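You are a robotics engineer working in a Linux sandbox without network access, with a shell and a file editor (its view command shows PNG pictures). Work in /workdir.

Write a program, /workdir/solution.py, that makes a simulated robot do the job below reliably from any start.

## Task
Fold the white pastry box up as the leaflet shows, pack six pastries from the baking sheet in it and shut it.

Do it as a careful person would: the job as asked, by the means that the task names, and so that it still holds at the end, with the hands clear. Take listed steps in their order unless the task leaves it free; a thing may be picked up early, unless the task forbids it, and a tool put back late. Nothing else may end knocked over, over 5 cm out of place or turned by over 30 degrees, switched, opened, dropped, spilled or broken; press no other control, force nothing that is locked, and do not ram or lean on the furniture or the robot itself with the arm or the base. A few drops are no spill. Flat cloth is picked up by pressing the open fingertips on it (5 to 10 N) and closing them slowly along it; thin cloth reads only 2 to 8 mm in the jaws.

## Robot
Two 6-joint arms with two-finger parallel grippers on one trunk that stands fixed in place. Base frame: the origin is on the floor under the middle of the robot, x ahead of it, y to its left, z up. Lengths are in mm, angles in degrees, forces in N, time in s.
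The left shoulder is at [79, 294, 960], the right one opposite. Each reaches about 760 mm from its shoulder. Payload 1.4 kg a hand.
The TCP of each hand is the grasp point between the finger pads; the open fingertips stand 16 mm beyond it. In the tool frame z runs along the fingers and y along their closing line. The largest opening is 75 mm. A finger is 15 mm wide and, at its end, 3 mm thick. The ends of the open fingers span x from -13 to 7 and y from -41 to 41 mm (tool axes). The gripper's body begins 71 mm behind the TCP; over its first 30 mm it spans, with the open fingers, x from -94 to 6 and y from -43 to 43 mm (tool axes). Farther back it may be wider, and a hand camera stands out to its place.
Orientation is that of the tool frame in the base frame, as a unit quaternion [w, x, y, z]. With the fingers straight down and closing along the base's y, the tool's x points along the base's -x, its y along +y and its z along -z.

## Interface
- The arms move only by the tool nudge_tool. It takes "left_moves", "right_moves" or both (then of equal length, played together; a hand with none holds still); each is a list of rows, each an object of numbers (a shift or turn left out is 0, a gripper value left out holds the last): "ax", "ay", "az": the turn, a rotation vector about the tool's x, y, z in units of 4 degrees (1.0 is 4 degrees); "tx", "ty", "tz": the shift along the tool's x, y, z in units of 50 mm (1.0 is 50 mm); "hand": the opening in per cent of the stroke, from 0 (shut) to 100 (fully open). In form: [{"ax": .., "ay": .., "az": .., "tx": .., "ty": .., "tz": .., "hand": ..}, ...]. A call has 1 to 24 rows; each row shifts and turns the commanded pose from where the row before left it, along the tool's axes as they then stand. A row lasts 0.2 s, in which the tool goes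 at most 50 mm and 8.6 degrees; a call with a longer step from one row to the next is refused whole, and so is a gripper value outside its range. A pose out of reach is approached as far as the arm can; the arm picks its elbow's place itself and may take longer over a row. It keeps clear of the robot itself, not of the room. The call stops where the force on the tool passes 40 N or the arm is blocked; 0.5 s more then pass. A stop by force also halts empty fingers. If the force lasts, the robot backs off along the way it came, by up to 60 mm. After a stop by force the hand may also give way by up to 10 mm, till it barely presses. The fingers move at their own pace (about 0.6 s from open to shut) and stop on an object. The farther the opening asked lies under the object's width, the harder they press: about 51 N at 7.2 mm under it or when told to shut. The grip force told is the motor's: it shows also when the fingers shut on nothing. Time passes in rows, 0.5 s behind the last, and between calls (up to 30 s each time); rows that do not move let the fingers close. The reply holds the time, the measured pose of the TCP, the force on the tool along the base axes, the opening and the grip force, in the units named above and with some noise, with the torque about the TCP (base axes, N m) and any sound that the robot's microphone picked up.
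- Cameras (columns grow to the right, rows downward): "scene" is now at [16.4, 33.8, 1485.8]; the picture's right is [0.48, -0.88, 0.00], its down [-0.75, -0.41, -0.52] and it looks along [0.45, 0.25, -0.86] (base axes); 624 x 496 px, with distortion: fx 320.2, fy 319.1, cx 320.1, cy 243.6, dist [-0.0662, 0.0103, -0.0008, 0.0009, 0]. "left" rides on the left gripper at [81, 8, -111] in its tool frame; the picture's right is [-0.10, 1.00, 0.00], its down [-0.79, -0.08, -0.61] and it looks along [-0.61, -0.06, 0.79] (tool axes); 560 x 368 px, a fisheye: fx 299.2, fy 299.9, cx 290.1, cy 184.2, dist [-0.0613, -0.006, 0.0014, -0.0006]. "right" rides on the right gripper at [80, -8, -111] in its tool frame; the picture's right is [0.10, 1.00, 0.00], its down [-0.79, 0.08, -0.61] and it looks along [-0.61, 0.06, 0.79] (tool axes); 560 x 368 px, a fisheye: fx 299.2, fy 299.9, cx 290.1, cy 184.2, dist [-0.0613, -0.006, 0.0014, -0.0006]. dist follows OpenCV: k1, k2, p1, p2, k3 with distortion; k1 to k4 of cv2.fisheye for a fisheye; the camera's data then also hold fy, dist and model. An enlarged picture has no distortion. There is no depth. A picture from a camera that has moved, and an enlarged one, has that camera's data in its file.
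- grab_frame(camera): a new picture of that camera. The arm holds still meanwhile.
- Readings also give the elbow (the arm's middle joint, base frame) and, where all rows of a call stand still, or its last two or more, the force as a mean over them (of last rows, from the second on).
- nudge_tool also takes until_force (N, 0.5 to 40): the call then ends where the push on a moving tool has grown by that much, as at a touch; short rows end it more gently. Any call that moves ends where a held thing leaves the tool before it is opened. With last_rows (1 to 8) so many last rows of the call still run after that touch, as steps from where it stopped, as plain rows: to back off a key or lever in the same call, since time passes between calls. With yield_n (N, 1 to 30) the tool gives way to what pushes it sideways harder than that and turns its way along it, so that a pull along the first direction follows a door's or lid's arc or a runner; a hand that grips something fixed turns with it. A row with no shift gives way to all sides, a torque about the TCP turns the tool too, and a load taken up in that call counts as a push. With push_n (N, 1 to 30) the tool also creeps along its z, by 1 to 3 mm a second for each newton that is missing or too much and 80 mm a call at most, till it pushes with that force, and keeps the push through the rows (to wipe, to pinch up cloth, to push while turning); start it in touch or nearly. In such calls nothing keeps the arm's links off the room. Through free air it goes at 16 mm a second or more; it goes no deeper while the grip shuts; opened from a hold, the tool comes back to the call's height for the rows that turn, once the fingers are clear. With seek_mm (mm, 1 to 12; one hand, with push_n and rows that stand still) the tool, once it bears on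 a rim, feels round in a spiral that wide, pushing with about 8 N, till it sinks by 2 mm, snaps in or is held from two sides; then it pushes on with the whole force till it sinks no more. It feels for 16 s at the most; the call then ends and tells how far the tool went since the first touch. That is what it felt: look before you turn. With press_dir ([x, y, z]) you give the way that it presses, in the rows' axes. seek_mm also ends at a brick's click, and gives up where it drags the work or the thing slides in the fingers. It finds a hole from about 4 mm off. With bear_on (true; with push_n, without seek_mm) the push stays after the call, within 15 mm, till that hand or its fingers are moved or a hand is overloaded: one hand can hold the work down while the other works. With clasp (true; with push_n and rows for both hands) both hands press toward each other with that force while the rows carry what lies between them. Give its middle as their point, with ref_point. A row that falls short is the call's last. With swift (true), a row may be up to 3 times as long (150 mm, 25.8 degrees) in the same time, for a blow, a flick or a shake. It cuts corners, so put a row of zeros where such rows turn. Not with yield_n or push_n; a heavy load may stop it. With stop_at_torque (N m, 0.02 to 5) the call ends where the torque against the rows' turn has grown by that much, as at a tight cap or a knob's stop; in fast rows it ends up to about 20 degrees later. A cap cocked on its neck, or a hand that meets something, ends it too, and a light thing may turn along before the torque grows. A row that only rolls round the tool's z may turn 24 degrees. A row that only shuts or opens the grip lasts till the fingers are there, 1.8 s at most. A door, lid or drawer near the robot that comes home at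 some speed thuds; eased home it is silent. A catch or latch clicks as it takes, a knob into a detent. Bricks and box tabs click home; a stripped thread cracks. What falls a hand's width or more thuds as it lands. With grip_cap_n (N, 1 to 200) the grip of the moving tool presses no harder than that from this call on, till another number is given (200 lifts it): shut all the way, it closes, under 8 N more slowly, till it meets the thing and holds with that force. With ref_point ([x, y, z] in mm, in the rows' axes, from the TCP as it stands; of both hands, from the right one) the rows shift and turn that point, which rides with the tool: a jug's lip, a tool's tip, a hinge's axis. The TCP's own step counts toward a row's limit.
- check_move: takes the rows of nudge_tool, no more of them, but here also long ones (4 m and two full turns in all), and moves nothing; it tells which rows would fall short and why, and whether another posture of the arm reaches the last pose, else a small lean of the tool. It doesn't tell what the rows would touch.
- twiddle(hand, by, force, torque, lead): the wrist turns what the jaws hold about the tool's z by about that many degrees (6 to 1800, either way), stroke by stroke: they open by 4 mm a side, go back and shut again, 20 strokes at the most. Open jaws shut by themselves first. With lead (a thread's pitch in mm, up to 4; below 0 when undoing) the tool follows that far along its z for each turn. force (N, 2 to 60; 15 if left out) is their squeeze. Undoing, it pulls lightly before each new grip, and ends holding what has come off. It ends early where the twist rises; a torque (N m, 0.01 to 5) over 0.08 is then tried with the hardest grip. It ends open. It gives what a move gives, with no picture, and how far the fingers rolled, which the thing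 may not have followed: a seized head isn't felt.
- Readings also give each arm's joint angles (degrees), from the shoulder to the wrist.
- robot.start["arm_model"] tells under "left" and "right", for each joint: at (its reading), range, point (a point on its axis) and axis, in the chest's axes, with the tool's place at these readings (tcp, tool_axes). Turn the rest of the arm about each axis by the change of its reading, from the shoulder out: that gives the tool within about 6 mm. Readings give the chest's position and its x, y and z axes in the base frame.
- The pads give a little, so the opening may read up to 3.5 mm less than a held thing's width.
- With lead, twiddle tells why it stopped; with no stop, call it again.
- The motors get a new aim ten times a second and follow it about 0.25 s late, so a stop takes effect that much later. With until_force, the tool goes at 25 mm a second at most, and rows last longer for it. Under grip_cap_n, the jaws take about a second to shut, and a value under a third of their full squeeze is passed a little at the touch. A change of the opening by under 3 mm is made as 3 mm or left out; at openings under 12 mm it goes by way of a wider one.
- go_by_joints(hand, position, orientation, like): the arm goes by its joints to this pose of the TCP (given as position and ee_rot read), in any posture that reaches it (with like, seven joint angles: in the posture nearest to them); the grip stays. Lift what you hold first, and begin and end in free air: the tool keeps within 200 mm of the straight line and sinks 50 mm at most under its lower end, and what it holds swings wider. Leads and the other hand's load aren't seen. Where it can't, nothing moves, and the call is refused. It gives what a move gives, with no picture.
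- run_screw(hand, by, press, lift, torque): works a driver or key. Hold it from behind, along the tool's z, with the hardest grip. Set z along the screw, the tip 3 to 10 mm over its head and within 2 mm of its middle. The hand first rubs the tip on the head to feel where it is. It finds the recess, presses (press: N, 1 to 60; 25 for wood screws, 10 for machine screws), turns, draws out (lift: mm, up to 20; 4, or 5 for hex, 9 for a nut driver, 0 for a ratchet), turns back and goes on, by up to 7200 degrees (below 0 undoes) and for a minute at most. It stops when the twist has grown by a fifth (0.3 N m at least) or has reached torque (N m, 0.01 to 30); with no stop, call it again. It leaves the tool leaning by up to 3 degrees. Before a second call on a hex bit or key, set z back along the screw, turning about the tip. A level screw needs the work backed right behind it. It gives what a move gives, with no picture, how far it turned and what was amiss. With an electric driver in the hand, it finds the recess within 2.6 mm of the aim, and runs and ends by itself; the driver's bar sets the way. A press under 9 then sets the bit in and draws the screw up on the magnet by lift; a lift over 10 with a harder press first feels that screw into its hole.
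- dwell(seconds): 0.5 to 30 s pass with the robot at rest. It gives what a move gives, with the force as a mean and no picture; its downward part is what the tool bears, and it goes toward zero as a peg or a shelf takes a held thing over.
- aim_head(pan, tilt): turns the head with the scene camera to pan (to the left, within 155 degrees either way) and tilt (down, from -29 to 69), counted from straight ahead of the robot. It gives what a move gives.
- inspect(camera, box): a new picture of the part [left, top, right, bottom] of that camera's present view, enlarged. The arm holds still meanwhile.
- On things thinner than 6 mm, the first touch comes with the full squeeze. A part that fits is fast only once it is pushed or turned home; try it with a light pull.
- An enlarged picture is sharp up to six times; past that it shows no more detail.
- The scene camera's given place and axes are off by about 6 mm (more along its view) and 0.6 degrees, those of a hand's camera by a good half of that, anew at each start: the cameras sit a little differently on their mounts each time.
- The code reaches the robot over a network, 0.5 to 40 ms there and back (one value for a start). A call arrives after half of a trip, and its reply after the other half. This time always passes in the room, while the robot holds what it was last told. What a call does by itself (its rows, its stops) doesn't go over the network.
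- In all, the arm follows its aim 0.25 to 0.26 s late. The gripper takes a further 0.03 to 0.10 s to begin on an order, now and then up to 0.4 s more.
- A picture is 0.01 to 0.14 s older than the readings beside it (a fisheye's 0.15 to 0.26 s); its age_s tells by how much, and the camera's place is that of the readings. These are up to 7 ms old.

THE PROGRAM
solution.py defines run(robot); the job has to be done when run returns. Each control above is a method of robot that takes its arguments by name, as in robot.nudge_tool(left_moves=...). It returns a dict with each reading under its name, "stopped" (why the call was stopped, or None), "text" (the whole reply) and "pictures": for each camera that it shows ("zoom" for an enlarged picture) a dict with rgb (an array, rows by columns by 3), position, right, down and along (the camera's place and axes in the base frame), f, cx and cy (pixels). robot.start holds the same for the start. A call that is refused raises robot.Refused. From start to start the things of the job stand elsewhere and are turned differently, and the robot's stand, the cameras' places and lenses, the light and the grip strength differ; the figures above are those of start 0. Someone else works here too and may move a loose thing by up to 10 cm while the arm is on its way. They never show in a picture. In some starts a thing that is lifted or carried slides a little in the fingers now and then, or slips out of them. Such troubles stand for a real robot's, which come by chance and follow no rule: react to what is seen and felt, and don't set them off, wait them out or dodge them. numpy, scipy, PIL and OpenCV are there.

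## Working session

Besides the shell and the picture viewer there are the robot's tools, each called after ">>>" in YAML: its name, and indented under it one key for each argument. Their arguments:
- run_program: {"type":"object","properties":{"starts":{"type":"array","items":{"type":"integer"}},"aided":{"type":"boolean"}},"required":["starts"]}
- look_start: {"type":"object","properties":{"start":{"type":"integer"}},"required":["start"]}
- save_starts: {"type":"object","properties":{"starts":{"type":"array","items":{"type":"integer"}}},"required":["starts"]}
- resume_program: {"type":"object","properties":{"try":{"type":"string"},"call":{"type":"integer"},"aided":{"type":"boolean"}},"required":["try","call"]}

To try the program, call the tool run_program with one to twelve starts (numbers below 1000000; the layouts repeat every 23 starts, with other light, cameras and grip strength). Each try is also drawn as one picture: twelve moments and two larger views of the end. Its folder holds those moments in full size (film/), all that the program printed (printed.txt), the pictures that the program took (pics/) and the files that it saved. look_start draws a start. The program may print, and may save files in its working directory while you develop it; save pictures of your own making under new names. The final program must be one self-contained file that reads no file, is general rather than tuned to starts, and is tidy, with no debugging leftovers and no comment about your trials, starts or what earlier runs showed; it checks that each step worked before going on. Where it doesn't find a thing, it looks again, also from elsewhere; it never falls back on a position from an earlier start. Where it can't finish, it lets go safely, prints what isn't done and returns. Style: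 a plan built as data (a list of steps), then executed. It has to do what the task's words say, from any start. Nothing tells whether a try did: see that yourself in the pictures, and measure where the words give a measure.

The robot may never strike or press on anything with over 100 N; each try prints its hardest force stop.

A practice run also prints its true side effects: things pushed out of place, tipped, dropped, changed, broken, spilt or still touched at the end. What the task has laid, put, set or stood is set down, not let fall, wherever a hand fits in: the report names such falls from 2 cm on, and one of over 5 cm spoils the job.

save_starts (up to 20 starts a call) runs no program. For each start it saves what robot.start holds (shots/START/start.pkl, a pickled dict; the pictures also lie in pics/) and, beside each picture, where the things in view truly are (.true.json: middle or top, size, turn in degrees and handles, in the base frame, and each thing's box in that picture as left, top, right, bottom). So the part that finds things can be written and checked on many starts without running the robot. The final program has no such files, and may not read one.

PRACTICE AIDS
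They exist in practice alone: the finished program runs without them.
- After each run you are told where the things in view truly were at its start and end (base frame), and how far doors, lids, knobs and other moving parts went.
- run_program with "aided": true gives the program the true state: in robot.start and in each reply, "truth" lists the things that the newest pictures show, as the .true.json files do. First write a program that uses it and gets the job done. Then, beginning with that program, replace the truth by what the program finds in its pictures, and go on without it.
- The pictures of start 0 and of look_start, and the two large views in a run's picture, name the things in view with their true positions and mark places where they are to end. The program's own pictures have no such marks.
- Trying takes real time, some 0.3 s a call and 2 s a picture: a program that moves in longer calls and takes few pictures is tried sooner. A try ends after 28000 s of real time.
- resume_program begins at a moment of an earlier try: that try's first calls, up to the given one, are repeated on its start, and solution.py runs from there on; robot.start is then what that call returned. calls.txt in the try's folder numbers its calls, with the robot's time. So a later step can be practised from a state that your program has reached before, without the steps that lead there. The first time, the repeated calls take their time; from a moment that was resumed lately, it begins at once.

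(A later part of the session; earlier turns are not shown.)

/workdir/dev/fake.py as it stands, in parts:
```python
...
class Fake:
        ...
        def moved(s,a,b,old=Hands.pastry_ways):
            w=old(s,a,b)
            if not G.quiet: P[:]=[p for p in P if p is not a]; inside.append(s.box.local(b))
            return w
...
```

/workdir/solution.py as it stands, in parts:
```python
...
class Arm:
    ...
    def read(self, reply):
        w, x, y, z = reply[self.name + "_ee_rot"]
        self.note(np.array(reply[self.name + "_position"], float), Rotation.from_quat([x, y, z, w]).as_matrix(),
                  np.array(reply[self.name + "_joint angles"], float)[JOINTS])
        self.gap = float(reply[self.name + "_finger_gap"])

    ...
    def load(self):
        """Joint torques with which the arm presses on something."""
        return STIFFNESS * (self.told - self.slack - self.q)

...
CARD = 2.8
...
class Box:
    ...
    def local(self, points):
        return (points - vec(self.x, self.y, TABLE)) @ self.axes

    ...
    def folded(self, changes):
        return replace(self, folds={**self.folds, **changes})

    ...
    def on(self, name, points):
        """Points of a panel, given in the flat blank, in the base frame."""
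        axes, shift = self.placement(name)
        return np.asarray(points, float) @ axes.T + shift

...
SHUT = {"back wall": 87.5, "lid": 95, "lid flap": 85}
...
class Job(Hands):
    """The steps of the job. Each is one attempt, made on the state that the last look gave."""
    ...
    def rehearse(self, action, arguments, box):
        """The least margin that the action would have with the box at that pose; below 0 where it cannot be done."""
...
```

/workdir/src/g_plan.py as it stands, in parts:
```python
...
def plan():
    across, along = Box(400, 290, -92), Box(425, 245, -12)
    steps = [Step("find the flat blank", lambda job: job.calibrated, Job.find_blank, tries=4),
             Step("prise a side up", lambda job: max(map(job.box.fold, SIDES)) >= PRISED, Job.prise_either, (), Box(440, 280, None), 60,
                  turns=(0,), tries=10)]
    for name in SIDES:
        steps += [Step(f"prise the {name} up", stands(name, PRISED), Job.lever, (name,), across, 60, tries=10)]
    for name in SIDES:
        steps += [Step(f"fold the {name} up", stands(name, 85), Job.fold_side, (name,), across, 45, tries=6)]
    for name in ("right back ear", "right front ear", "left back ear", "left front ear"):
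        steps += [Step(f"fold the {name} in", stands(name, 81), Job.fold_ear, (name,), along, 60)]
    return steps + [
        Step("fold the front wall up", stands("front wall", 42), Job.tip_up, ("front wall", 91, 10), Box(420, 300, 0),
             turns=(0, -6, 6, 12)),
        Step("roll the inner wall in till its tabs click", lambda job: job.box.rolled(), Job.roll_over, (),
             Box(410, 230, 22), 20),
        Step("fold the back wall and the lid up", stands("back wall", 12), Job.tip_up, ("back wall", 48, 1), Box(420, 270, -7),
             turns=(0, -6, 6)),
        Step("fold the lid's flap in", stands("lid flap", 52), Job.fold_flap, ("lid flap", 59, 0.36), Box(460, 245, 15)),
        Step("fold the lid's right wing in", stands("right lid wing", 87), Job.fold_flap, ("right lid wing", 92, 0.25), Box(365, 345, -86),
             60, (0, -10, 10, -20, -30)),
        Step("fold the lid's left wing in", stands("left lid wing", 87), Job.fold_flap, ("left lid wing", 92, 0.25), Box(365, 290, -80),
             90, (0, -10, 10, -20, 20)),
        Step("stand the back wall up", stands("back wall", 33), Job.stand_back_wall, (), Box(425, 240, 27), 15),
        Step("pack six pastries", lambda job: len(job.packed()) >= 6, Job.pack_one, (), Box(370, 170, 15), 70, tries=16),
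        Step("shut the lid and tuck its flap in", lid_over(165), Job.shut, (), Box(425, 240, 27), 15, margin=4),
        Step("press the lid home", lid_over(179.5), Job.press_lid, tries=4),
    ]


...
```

```bash
cd /workdir; for f in runs/0[678]*/log.txt; do grep -B1 "ALL DONE" $f | grep -o " bw=[0-9]* l=[0-9]*" | head -1; done | tr '\n' ';'; cat > /tmp/pl.py <<'E'
import sys,os
os.makedirs('/tmp/dry_m',exist_ok=True); os.chdir('/tmp/dry_m')
exec(open('/workdir/solution.py').read())
for run_ in ('081_start28','081_start31','081_start33','081_start35'):
  job,gauge,_,_=pickle.load(open(f'/workdir/runs/{run_}/ck_99.pkl','rb'))
  print([job.rehearse(Job.press_lid,(),job.box.folded({'lid':l,'back wall':87}).moved(m)) for l in(80,89) for m in((0,0,0),(40,-60,10),(-45,100,-10))], job.box.on('lid',(0,238,0))-job.box.on('lid',(0,238,CARD)),job.box.local(job.box.folded(SHUT).on('lid',(0,238,0))))
E
OMP_NUM_THREADS=1 python3 /tmp/pl.py; for s in 16 20 21 22; do OMP_NUM_THREADS=1 python3 dev/fake.py $s 2>&1 | tail -1 & done; wait; dev/mk final; python3 dev/lint.py | grep -v "unused arg\|default never"; cp solution.py old/final2.py
```

```text
 bw=86 l=95; bw=87 l=95; bw=86 l=95; bw=87 l=95; bw=87 l=95; bw=86 l=95; bw=86 l=94; bw=86 l=95; bw=87 l=97; bw=87 l=95; bw=86 l=95;[12.0, 12.0, 12.0, 12.0, 12.0, 12.0] [ 0.  -0.1  2.8] [  0.  -39.5  40.8]
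[12.0, 12.0, 12.0, 12.0, 12.0, 12.0] [ 0.1 -0.1  2.8] [ -0.  -39.5  40.8]
[12.0, 12.0, 12.0, 12.0, 12.0, 12.0] [ 0.  -0.1  2.8] [ -0.  -39.5  40.8]
[12.0, 12.0, 12.0, 12.0, 12.0, 12.0] [ 0.  -0.   2.8] [ -0.  -39.5  40.8]
22 pastries 6 DONE 509 calls 1099 s; cpu 93 failed 0 !! 0 carries 12
20 pastries 6 DONE 514 calls 1089 s; cpu 93 failed 0 !! 1 carries 13
21 pastries 6 DONE 517 calls 1100 s; cpu 95 failed 0 !! 0 carries 13
16 pastries 6 DONE 531 calls 1111 s; cpu 109 failed 0 !! 14 carries 15
built
dev 882     red, green, blue = np.moveaxis(np.log(cv2.GaussianBlur(view.rgb.astype(np.float32), (0, 0), 0.7) + 8), -1, 0)
2342 lines
```

```bash
cd /workdir; sed -i 's/lid_over(179.5)/lid_over(179)/' src/g_plan.py; dev/mk final; cp solution.py old/final2.py; tail -62 solution.py | head -32
```

```text
built


def plan():
    across, along = Box(400, 290, -92), Box(425, 245, -12)
    steps = [Step("find the flat blank", lambda job: job.calibrated, Job.find_blank, tries=4),
             Step("prise a side up", lambda job: max(map(job.box.fold, SIDES)) >= PRISED, Job.prise_either, (), Box(440, 280, None), 60,
                  turns=(0,), tries=10)]
    for name in SIDES:
        steps += [Step(f"prise the {name} up", stands(name, PRISED), Job.lever, (name,), across, 60, tries=10)]
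    for name in SIDES:
        steps += [Step(f"fold the {name} up", stands(name, 85), Job.fold_side, (name,), across, 45, tries=6)]
    for name in ("right back ear", "right front ear", "left back ear", "left front ear"):
        steps += [Step(f"fold the {name} in", stands(name, 81), Job.fold_ear, (name,), along, 60)]
    return steps + [
        Step("fold the front wall up", stands("front wall", 42), Job.tip_up, ("front wall", 91, 10), Box(420, 300, 0),
             turns=(0, -6, 6, 12)),
        Step("roll the inner wall in till its tabs click", lambda job: job.box.rolled(), Job.roll_over, (),
             Box(410, 230, 22), 20),
        Step("fold the back wall and the lid up", stands("back wall", 12), Job.tip_up, ("back wall", 48, 1), Box(420, 270, -7),
             turns=(0, -6, 6)),
        Step("fold the lid's flap in", stands("lid flap", 52), Job.fold_flap, ("lid flap", 59, 0.36), Box(460, 245, 15)),
        Step("fold the lid's right wing in", stands("right lid wing", 87), Job.fold_flap, ("right lid wing", 92, 0.25), Box(365, 345, -86),
             60, (0, -10, 10, -20, -30)),
        Step("fold the lid's left wing in", stands("left lid wing", 87), Job.fold_flap, ("left lid wing", 92, 0.25), Box(365, 290, -80),
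             90, (0, -10, 10, -20, 20)),
        Step("stand the back wall up", stands("back wall", 33), Job.stand_back_wall, (), Box(425, 240, 27), 15),
        Step("pack six pastries", lambda job: len(job.packed()) >= 6, Job.pack_one, (), Box(370, 170, 15), 70, tries=16),
        Step("shut the lid and tuck its flap in", lid_over(165), Job.shut, (), Box(425, 240, 27), 15, margin=4),
        Step("press the lid home", lid_over(179), Job.press_lid, tries=4),
    ]
```

>>> run_program:
  starts: [39,43,44,45]

```text
start 39: the program ran to its end; ended at 1456 s after 750 calls; force stops 0; side effects: none; picture: runs/083_start39/film.png
truly, at the start (base frame, mm): white pastry box middle [399.0, 241.0, 741.0], turned -72.0 degrees; pastry middle [248.0, -170.0, 753.0], turned 80.0 degrees; white pastry box inside top [401.0, 241.0, 743.0], turned -72.0 degrees; pastry middle [357.0, -154.0, 753.0], turned 29.0 degrees; pastry middle [295.0, -107.0, 753.0], turned -93.0 degrees; pastry middle [311.0, -216.0, 753.0], turned -62.0 degrees; pastry middle [404.0, -92.0, 753.0], turned -86.0 degrees; pastry middle [342.0, -45.0, 753.0], turned 7.0 degrees; white pastry box right front ear middle [340.0, 93.0, 741.0], turned to -0.0 degrees (shut 90.0, open 0.0); baking sheet middle [326.0, -131.0, 744.0], turned 53.0 degrees; white pastry box wall top middle [281.0, 204.0, 741.0], turned to -0.0 degrees (shut 90.0, open 0.0); white pastry box front wall middle [305.0, 211.0, 741.0], turned to -0.0 degrees (shut 90.0, open 0.0); white pastry box inner wall middle [258.0, 196.0, 741.0], turned to 0.0 degrees (shut 90.0, open 0.0); white pastry box right side middle [436.0, 123.0, 741.0], turned to 0.0 degrees (shut 90.0, open 0.0); leaflet middle [628.0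, -152.0, 873.0], turned -83.0 degrees; white pastry box right back ear middle [529.0, 153.0, 741.0], turned to 0.0 degrees (shut 90.0, open 0.0)
truly, at the end (base frame, mm): white pastry box middle [421.0, 237.0, 741.0], turned 26.0 degrees; pastry middle [457.0, 288.0, 752.0], turned 146.0 degrees; white pastry box inside top [421.0, 239.0, 743.0], turned 26.0 degrees; pastry middle [406.0, 270.0, 752.0], turned -70.0 degrees; pastry middle [352.0, 243.0, 752.0], turned -40.0 degrees; pastry middle [484.0, 238.0, 752.0], turned 64.0 degrees; pastry middle [431.0, 213.0, 752.0], turned 107.0 degrees; pastry middle [377.0, 188.0, 752.0], turned -73.0 degrees; white pastry box lid flap middle [360.0, 364.0, 918.0], turned to 57.9 degrees (shut 90.0, open 0.0); white pastry box lid middle [364.0, 356.0, 837.0], turned to 34.9 degrees (shut 90.0, open 0.0); white pastry box right lid wing middle [458.0, 384.0, 844.0], turned to 91.9 degrees (shut 90.0, open 0.0); white pastry box left lid wing middle [283.0, 300.0, 844.0], turned to 90.3 degrees (shut 90.0, open 0.0); white pastry box back wall middle [381.0, 322.0, 755.0], turned to 38.1 degrees (shut 90.0, open 0.0); white pastry box right back ear middle [459.0, 337.0, 763.0], turned to 89.4 degrees (shut 90.0, open 0.0); white pastry box left back ear middle [320.0, 270.0, 763.0], turned to 89.8 degrees (shut 90.0, open 0.0); white pastry box right side middle [513.0, 281.0, 763.0], turned to 89.5 degrees (shut 90.0, open 0.0)
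truly, parts that move: white pastry box right front ear turns from 90 (shut) to 0 (open) degrees: -0 at the start, -33.2 to 150.8 on the way, 89.5 at the end; white pastry box wall top turns from 90 (shut) to 0 (open) degrees: -0 at the start, -0.1 to 98.4 on the way, 83.3 at the end; white pastry box front wall turns from 90 (shut) to 0 (open) degrees: -0 at the start, -1.4 to 90.8 on the way, 89.3 at the end; white pastry box inner wall turns from 90 (shut) to 0 (open) degrees: 0 at the start, 0 to 109.5 on the way, 95.6 at the end; white pastry box right side turns from 90 (shut) to 0 (open) degrees: 0 at the start, 0 to 149.4 on the way, 89.5 at the end; white pastry box right back ear turns from 90 (shut) to 0 (open) degrees: 0 at the start, -33.8 to 150.1 on the way, 89.4 at the end; white pastry box left side turns from 90 (shut) to 0 (open) degrees: 0 at the start, 0 to 150 on the way, 88.8 at the end; white pastry box left front ear turns from 90 (shut) to 0 (open) degrees: -0 at the start, -35.5 to 150 on the way, 89.5 at the end
shut the lid and tuck its flap in: the right hand finds no way to the work
The box is folded, packed and shut.

start 43: the program ran to its end; ended at 1346 s after 715 calls; force stops 1, the hardest at 40 N; side effects: none; picture: runs/083_start43/film.png
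truly, at the start (base frame, mm): white pastry box middle [400.0, 192.0, 741.0], turned -70.0 degrees; pastry middle [473.0, -276.0, 753.0], turned -50.0 degrees; white pastry box inside top [402.0, 192.0, 743.0], turned -70.0 degrees; pastry middle [435.0, -173.0, 753.0], turned -81.0 degrees; pastry middle [539.0, -135.0, 753.0], turned -74.0 degrees; pastry middle [468.0, -102.0, 753.0], turned 19.0 degrees; pastry middle [402.0, -243.0, 753.0], turned 92.0 degrees; pastry middle [506.0, -205.0, 753.0], turned 41.0 degrees; white pastry box right front ear middle [347.0, 42.0, 741.0], turned to 0.0 degrees (shut 90.0, open 0.0); white pastry box wall top middle [284.0, 150.0, 741.0], turned to -0.0 degrees (shut 90.0, open 0.0); white pastry box front wall middle [307.0, 159.0, 741.0], turned to -0.0 degrees (shut 90.0, open 0.0); white pastry box inner wall middle [261.0, 142.0, 741.0], turned to -0.0 degrees (shut 90.0, open 0.0); baking sheet middle [471.0, -189.0, 744.0], turned 65.0 degrees; white pastry box right side middle [441.0, 76.0, 741.0], turned to 0.0 degrees (shut 90.0, open 0.0); white pastry box left front ear middle [264.0, 274.0, 741.0], turned to -0.0 degrees (shut 90.0, open 0.0); white pastry box right back ear middle [533.0, 109.0, 741.0], turned to 0.0 degrees (shut 90.0, open 0.0)
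truly, at the end (base frame, mm): white pastry box middle [420.0, 240.0, 741.0], turned 28.0 degrees; white pastry box inside top [419.0, 242.0, 743.0], turned 28.0 degrees; pastry middle [430.0, 219.0, 752.0], turned 127.0 degrees; pastry middle [382.0, 191.0, 752.0], turned -20.0 degrees; white pastry box back wall middle [383.0, 309.0, 763.0], turned to 87.2 degrees (shut 90.0, open 0.0); white pastry box left back ear middle [317.0, 268.0, 763.0], turned to 89.3 degrees (shut 90.0, open 0.0); white pastry box lid middle [417.0, 247.0, 781.0], turned to 95.4 degrees (shut 90.0, open 0.0); white pastry box right lid wing middle [502.0, 290.0, 765.0], turned to 92.0 degrees (shut 90.0, open 0.0); white pastry box left lid wing middle [332.0, 199.0, 765.0], turned to 90.8 degrees (shut 90.0, open 0.0); white pastry box right side middle [509.0, 289.0, 763.0], turned to 89.7 degrees (shut 90.0, open 0.0); white pastry box left side middle [330.0, 192.0, 763.0], turned to 89.7 degrees (shut 90.0, open 0.0); baking sheet middle [471.0, -189.0, 744.0], turned 65.0 degrees; white pastry box wall top middle [455.0, 176.0, 785.0], turned to 84.3 degrees (shut 90.0, open 0.0); white pastry box lid flap middle [451.0, 183.0, 761.0], turned to 84.0 degrees (shut 90.0, open 0.0); white pastry box inner wall middle [453.0, 179.0, 764.0], turned to 94.8 degrees (shut 90.0, open 0.0); white pastry box front wall middle [456.0, 173.0, 763.0], turned to 89.3 degrees (shut 90.0, open 0.0)
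truly, parts that move: white pastry box right front ear turns from 90 (shut) to 0 (open) degrees: 0 at the start, -38.3 to 150.3 on the way, 89.5 at the end; white pastry box wall top turns from 90 (shut) to 0 (open) degrees: -0 at the start, -0.1 to 98.6 on the way, 84.3 at the end; white pastry box front wall turns from 90 (shut) to 0 (open) degrees: -0 at the start, -1.9 to 90.8 on the way, 89.3 at the end; white pastry box inner wall turns from 90 (shut) to 0 (open) degrees: -0 at the start, -0 to 109.3 on the way, 94.8 at the end; white pastry box right side turns from 90 (shut) to 0 (open) degrees: 0 at the start, 0 to 150.6 on the way, 89.7 at the end; white pastry box left front ear turns from 90 (shut) to 0 (open) degrees: -0 at the start, -33.5 to 149.9 on the way, 89.5 at the end; white pastry box right back ear turns from 90 (shut) to 0 (open) degrees: 0 at the start, -38.8 to 150.5 on the way, 89.3 at the end; white pastry box left side turns from 90 (shut) to 0 (open) degrees: 0 at the start, 0 to 149.5 on the way, 89.7 at the end
prise the right side up: a move was stopped in row 4 (left hand): the force on the tool passed its limit at 40 N (the readings are from after the stop); the commanded pose is now the measured one
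pack six pastries: the pastry is no longer there
The box is folded, packed and shut.

start 44: the program ran to its end; ended at 1384 s after 726 calls; force stops 1, the hardest at 40 N; side effects: none; picture: runs/083_start44/film.png
truly, at the start (base frame, mm): white pastry box middle [483.0, 147.0, 741.0], turned -30.0 degrees; pastry middle [408.0, -331.0, 753.0], turned 73.0 degrees; white pastry box inside top [484.0, 149.0, 743.0], turned -30.0 degrees; pastry middle [462.0, -275.0, 753.0], turned -100.0 degrees; pastry middle [464.0, -385.0, 753.0], turned -69.0 degrees; pastry middle [572.0, -272.0, 753.0], turned -93.0 degrees; pastry middle [518.0, -329.0, 753.0], turned 22.0 degrees; pastry middle [516.0, -218.0, 753.0], turned 0.0 degrees; white pastry box left front ear middle [326.0, 123.0, 741.0], turned to -0.0 degrees (shut 90.0, open 0.0); white pastry box inner wall middle [409.0, 20.0, 741.0], turned to 0.0 degrees (shut 90.0, open 0.0); white pastry box wall top middle [421.0, 41.0, 741.0], turned to -0.0 degrees (shut 90.0, open 0.0); white pastry box front wall middle [433.0, 63.0, 741.0], turned to -0.0 degrees (shut 90.0, open 0.0); white pastry box left side middle [377.0, 210.0, 741.0], turned to 0.0 degrees (shut 90.0, open 0.0); white pastry box right front ear middle [539.0, -1.0, 741.0], turned to -0.0 degrees (shut 90.0, open 0.0); white pastry box left back ear middle [426.0, 294.0, 741.0], turned to 0.0 degrees (shut 90.0, open 0.0); white pastry box right side middle [589.0, 85.0, 741.0], turned to 0.0 degrees (shut 90.0, open 0.0)
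truly, at the end (base frame, mm): white pastry box middle [433.0, 233.0, 741.0], turned 26.0 degrees; white pastry box inside top [433.0, 234.0, 743.0], turned 26.0 degrees; white pastry box back wall middle [400.0, 303.0, 763.0], turned to 87.2 degrees (shut 90.0, open 0.0); white pastry box left back ear middle [332.0, 265.0, 763.0], turned to 89.3 degrees (shut 90.0, open 0.0); white pastry box right back ear middle [471.0, 332.0, 763.0], turned to 89.5 degrees (shut 90.0, open 0.0); white pastry box lid middle [430.0, 239.0, 781.0], turned to 95.4 degrees (shut 90.0, open 0.0); baking sheet middle [490.0, -302.0, 744.0], turned 46.0 degrees; white pastry box left lid wing middle [344.0, 195.0, 765.0], turned to 92.0 degrees (shut 90.0, open 0.0); white pastry box right lid wing middle [518.0, 279.0, 765.0], turned to 91.4 degrees (shut 90.0, open 0.0); white pastry box left side middle [342.0, 189.0, 763.0], turned to 89.6 degrees (shut 90.0, open 0.0); white pastry box right side middle [525.0, 277.0, 763.0], turned to 89.7 degrees (shut 90.0, open 0.0); white pastry box wall top middle [465.0, 167.0, 785.0], turned to 83.7 degrees (shut 90.0, open 0.0); white pastry box lid flap middle [462.0, 174.0, 761.0], turned to 84.2 degrees (shut 90.0, open 0.0); white pastry box inner wall middle [464.0, 170.0, 764.0], turned to 95.3 degrees (shut 90.0, open 0.0); white pastry box front wall middle [467.0, 164.0, 763.0], turned to 89.3 degrees (shut 90.0, open 0.0); white pastry box left front ear middle [398.0, 134.0, 763.0], turned to 89.5 degrees (shut 90.0, open 0.0)
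truly, parts that move: white pastry box left front ear turns from 90 (shut) to 0 (open) degrees: -0 at the start, -33.3 to 149.1 on the way, 89.5 at the end; white pastry box inner wall turns from 90 (shut) to 0 (open) degrees: 0 at the start, 0 to 111 on the way, 95.3 at the end; white pastry box wall top turns from 90 (shut) to 0 (open) degrees: -0 at the start, -0 to 98.4 on the way, 83.7 at the end; white pastry box front wall turns from 90 (shut) to 0 (open) degrees: -0 at the start, -1.9 to 90.8 on the way, 89.3 at the end; white pastry box left side turns from 90 (shut) to 0 (open) degrees: 0 at the start, 0 to 149.4 on the way, 89.6 at the end; white pastry box right front ear turns from 90 (shut) to 0 (open) degrees: -0 at the start, -31.7 to 150.4 on the way, 89.5 at the end; white pastry box left back ear turns from 90 (shut) to 0 (open) degrees: 0 at the start, -33.9 to 150.2 on the way, 89.3 at the end; white pastry box right side turns from 90 (shut) to 0 (open) degrees: 0 at the start, 0 to 149.1 on the way, 89.7 at the end
prise a side up: a move was stopped in row 3 (left hand): the force on the tool passed its limit at 40 N (the readings are from after the stop); the commanded pose is now the measured one
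The box is folded, packed and shut.

start 45: the program ran to its end; ended at 1302 s after 689 calls; force stops 0; side effects: none; picture: runs/083_start45/film.png
truly, at the start (base frame, mm): white pastry box middle [436.0, 131.0, 741.0], turned 33.0 degrees; pastry middle [449.0, -193.0, 753.0], turned -109.0 degrees; white pastry box inside top [435.0, 133.0, 743.0], turned 33.0 degrees; pastry middle [511.0, -146.0, 753.0], turned -9.0 degrees; pastry middle [435.0, -302.0, 753.0], turned -78.0 degrees; pastry middle [559.0, -208.0, 753.0], turned -102.0 degrees; pastry middle [387.0, -240.0, 753.0], turned 64.0 degrees; pastry middle [497.0, -255.0, 753.0], turned 13.0 degrees; white pastry box left side middle [332.0, 64.0, 741.0], turned to 0.0 degrees (shut 90.0, open 0.0); white pastry box left back ear middle [279.0, 146.0, 741.0], turned to 0.0 degrees (shut 90.0, open 0.0); white pastry box left front ear middle [387.0, -20.0, 741.0], turned to 0.0 degrees (shut 90.0, open 0.0); baking sheet middle [473.0, -224.0, 744.0], turned 37.0 degrees; white pastry box left lid wing middle [235.0, 233.0, 741.0], turned to 0.0 degrees (shut 90.0, open 0.0); white pastry box back wall middle [382.0, 214.0, 741.0], turned to -0.0 degrees (shut 90.0, open 0.0); white pastry box front wall middle [489.0, 49.0, 741.0], turned to -0.0 degrees (shut 90.0, open 0.0); white pastry box wall top middle [503.0, 28.0, 741.0], turned to -0.0 degrees (shut 90.0, open 0.0)
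truly, at the end (base frame, mm): white pastry box middle [426.0, 232.0, 741.0], turned 26.0 degrees; white pastry box inside top [425.0, 233.0, 743.0], turned 26.0 degrees; pastry middle [405.0, 262.0, 752.0], turned -5.0 degrees; pastry middle [360.0, 238.0, 752.0], turned 165.0 degrees; pastry middle [490.0, 234.0, 752.0], turned -32.0 degrees; pastry middle [436.0, 212.0, 752.0], turned 87.0 degrees; pastry middle [385.0, 183.0, 752.0], turned -48.0 degrees; white pastry box back wall middle [391.0, 301.0, 763.0], turned to 87.2 degrees (shut 90.0, open 0.0); white pastry box left back ear middle [324.0, 263.0, 763.0], turned to 89.4 degrees (shut 90.0, open 0.0); white pastry box lid middle [423.0, 238.0, 781.0], turned to 95.4 degrees (shut 90.0, open 0.0); white pastry box right lid wing middle [510.0, 279.0, 765.0], turned to 91.9 degrees (shut 90.0, open 0.0); white pastry box left lid wing middle [337.0, 193.0, 765.0], turned to 91.4 degrees (shut 90.0, open 0.0); white pastry box right side middle [517.0, 277.0, 763.0], turned to 89.7 degrees (shut 90.0, open 0.0); white pastry box left side middle [335.0, 186.0, 763.0], turned to 89.7 degrees (shut 90.0, open 0.0); baking sheet middle [473.0, -224.0, 744.0], turned 37.0 degrees; white pastry box wall top middle [459.0, 166.0, 785.0], turned to 84.1 degrees (shut 90.0, open 0.0)
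truly, parts that move: white pastry box left side turns from 90 (shut) to 0 (open) degrees: 0 at the start, 0 to 148.9 on the way, 89.7 at the end; white pastry box left back ear turns from 90 (shut) to 0 (open) degrees: 0 at the start, -31.9 to 149.8 on the way, 89.4 at the end; white pastry box left front ear turns from 90 (shut) to 0 (open) degrees: 0 at the start, -31.2 to 149.3 on the way, 89.5 at the end; white pastry box left lid wing turns from 90 (shut) to 0 (open) degrees: 0 at the start, 0 to 158.4 on the way, 91.4 at the end; white pastry box back wall turns from 90 (shut) to 0 (open) degrees: -0 at the start, -1.1 to 90.6 on the way, 87.2 at the end; white pastry box front wall turns from 90 (shut) to 0 (open) degrees: -0 at the start, -1.2 to 90.9 on the way, 89.3 at the end; white pastry box wall top turns from 90 (shut) to 0 (open) degrees: -0 at the start, -0.2 to 98.5 on the way, 84.1 at the end; white pastry box lid flap turns from 90 (shut) to 0 (open) degrees: 0 at the start, 0 to 101.1 on the way, 84.1 at the end
The box is folded, packed and shut.
```

```bash
cd /workdir; ls runs | tail -12; cat runs/083_start39/printed.txt | tail -30; tail -40 runs/083_start39/calls.txt; ls runs/083_start39/pics | tail -20
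```

```text
081_start28
081_start31
081_start33
081_start35
082_start36
082_start37
082_start38
082_start39
083_start39
083_start43
083_start44
083_start45
shut the lid and tuck its flap in: the right hand finds no way to the work
The box is folded, packed and shut.
711 1377.8 s dwell
712 1378.7 s nudge_tool
713 1380.7 s nudge_tool
714 1381.8 s nudge_tool
715 1382.6 s nudge_tool
716 1388.6 s nudge_tool
717 1390.5 s nudge_tool
718 1390.6 s grab_frame
719 1390.7 s inspect
720 1396.3 s inspect
721 1401.9 s inspect
722 1413.8 s nudge_tool
723 1414.5 s nudge_tool
724 1414.6 s inspect
725 1416.2 s nudge_tool
726 1417.6 s nudge_tool
727 1418.5 s nudge_tool
728 1419.7 s nudge_tool
729 1420.6 s nudge_tool
730 1422.2 s nudge_tool
731 1424.2 s nudge_tool
732 1425.6 s nudge_tool
733 1427.5 s nudge_tool
734 1429.0 s nudge_tool
735 1430.3 s nudge_tool
736 1431.7 s nudge_tool
737 1432.4 s nudge_tool
738 1432.5 s inspect
739 1434.1 s nudge_tool
740 1435.5 s nudge_tool
741 1437.0 s nudge_tool
742 1438.4 s nudge_tool
743 1439.7 s nudge_tool
744 1441.3 s nudge_tool
745 1446.3 s nudge_tool
746 1446.3 s grab_frame
747 1446.4 s inspect
748 1451.2 s inspect
749 1453.6 s inspect
750 1455.9 s inspect
759_zoom.json
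759_zoom.png
760_zoom.json
760_zoom.png
761_zoom.json
761_zoom.png
764_zoom.json
764_zoom.png
778_zoom.json
778_zoom.png
786_scene.json
786_scene.png
787_zoom.json
787_zoom.png
788_zoom.json
788_zoom.png
789_zoom.json
789_zoom.png
790_zoom.json
790_zoom.png
```

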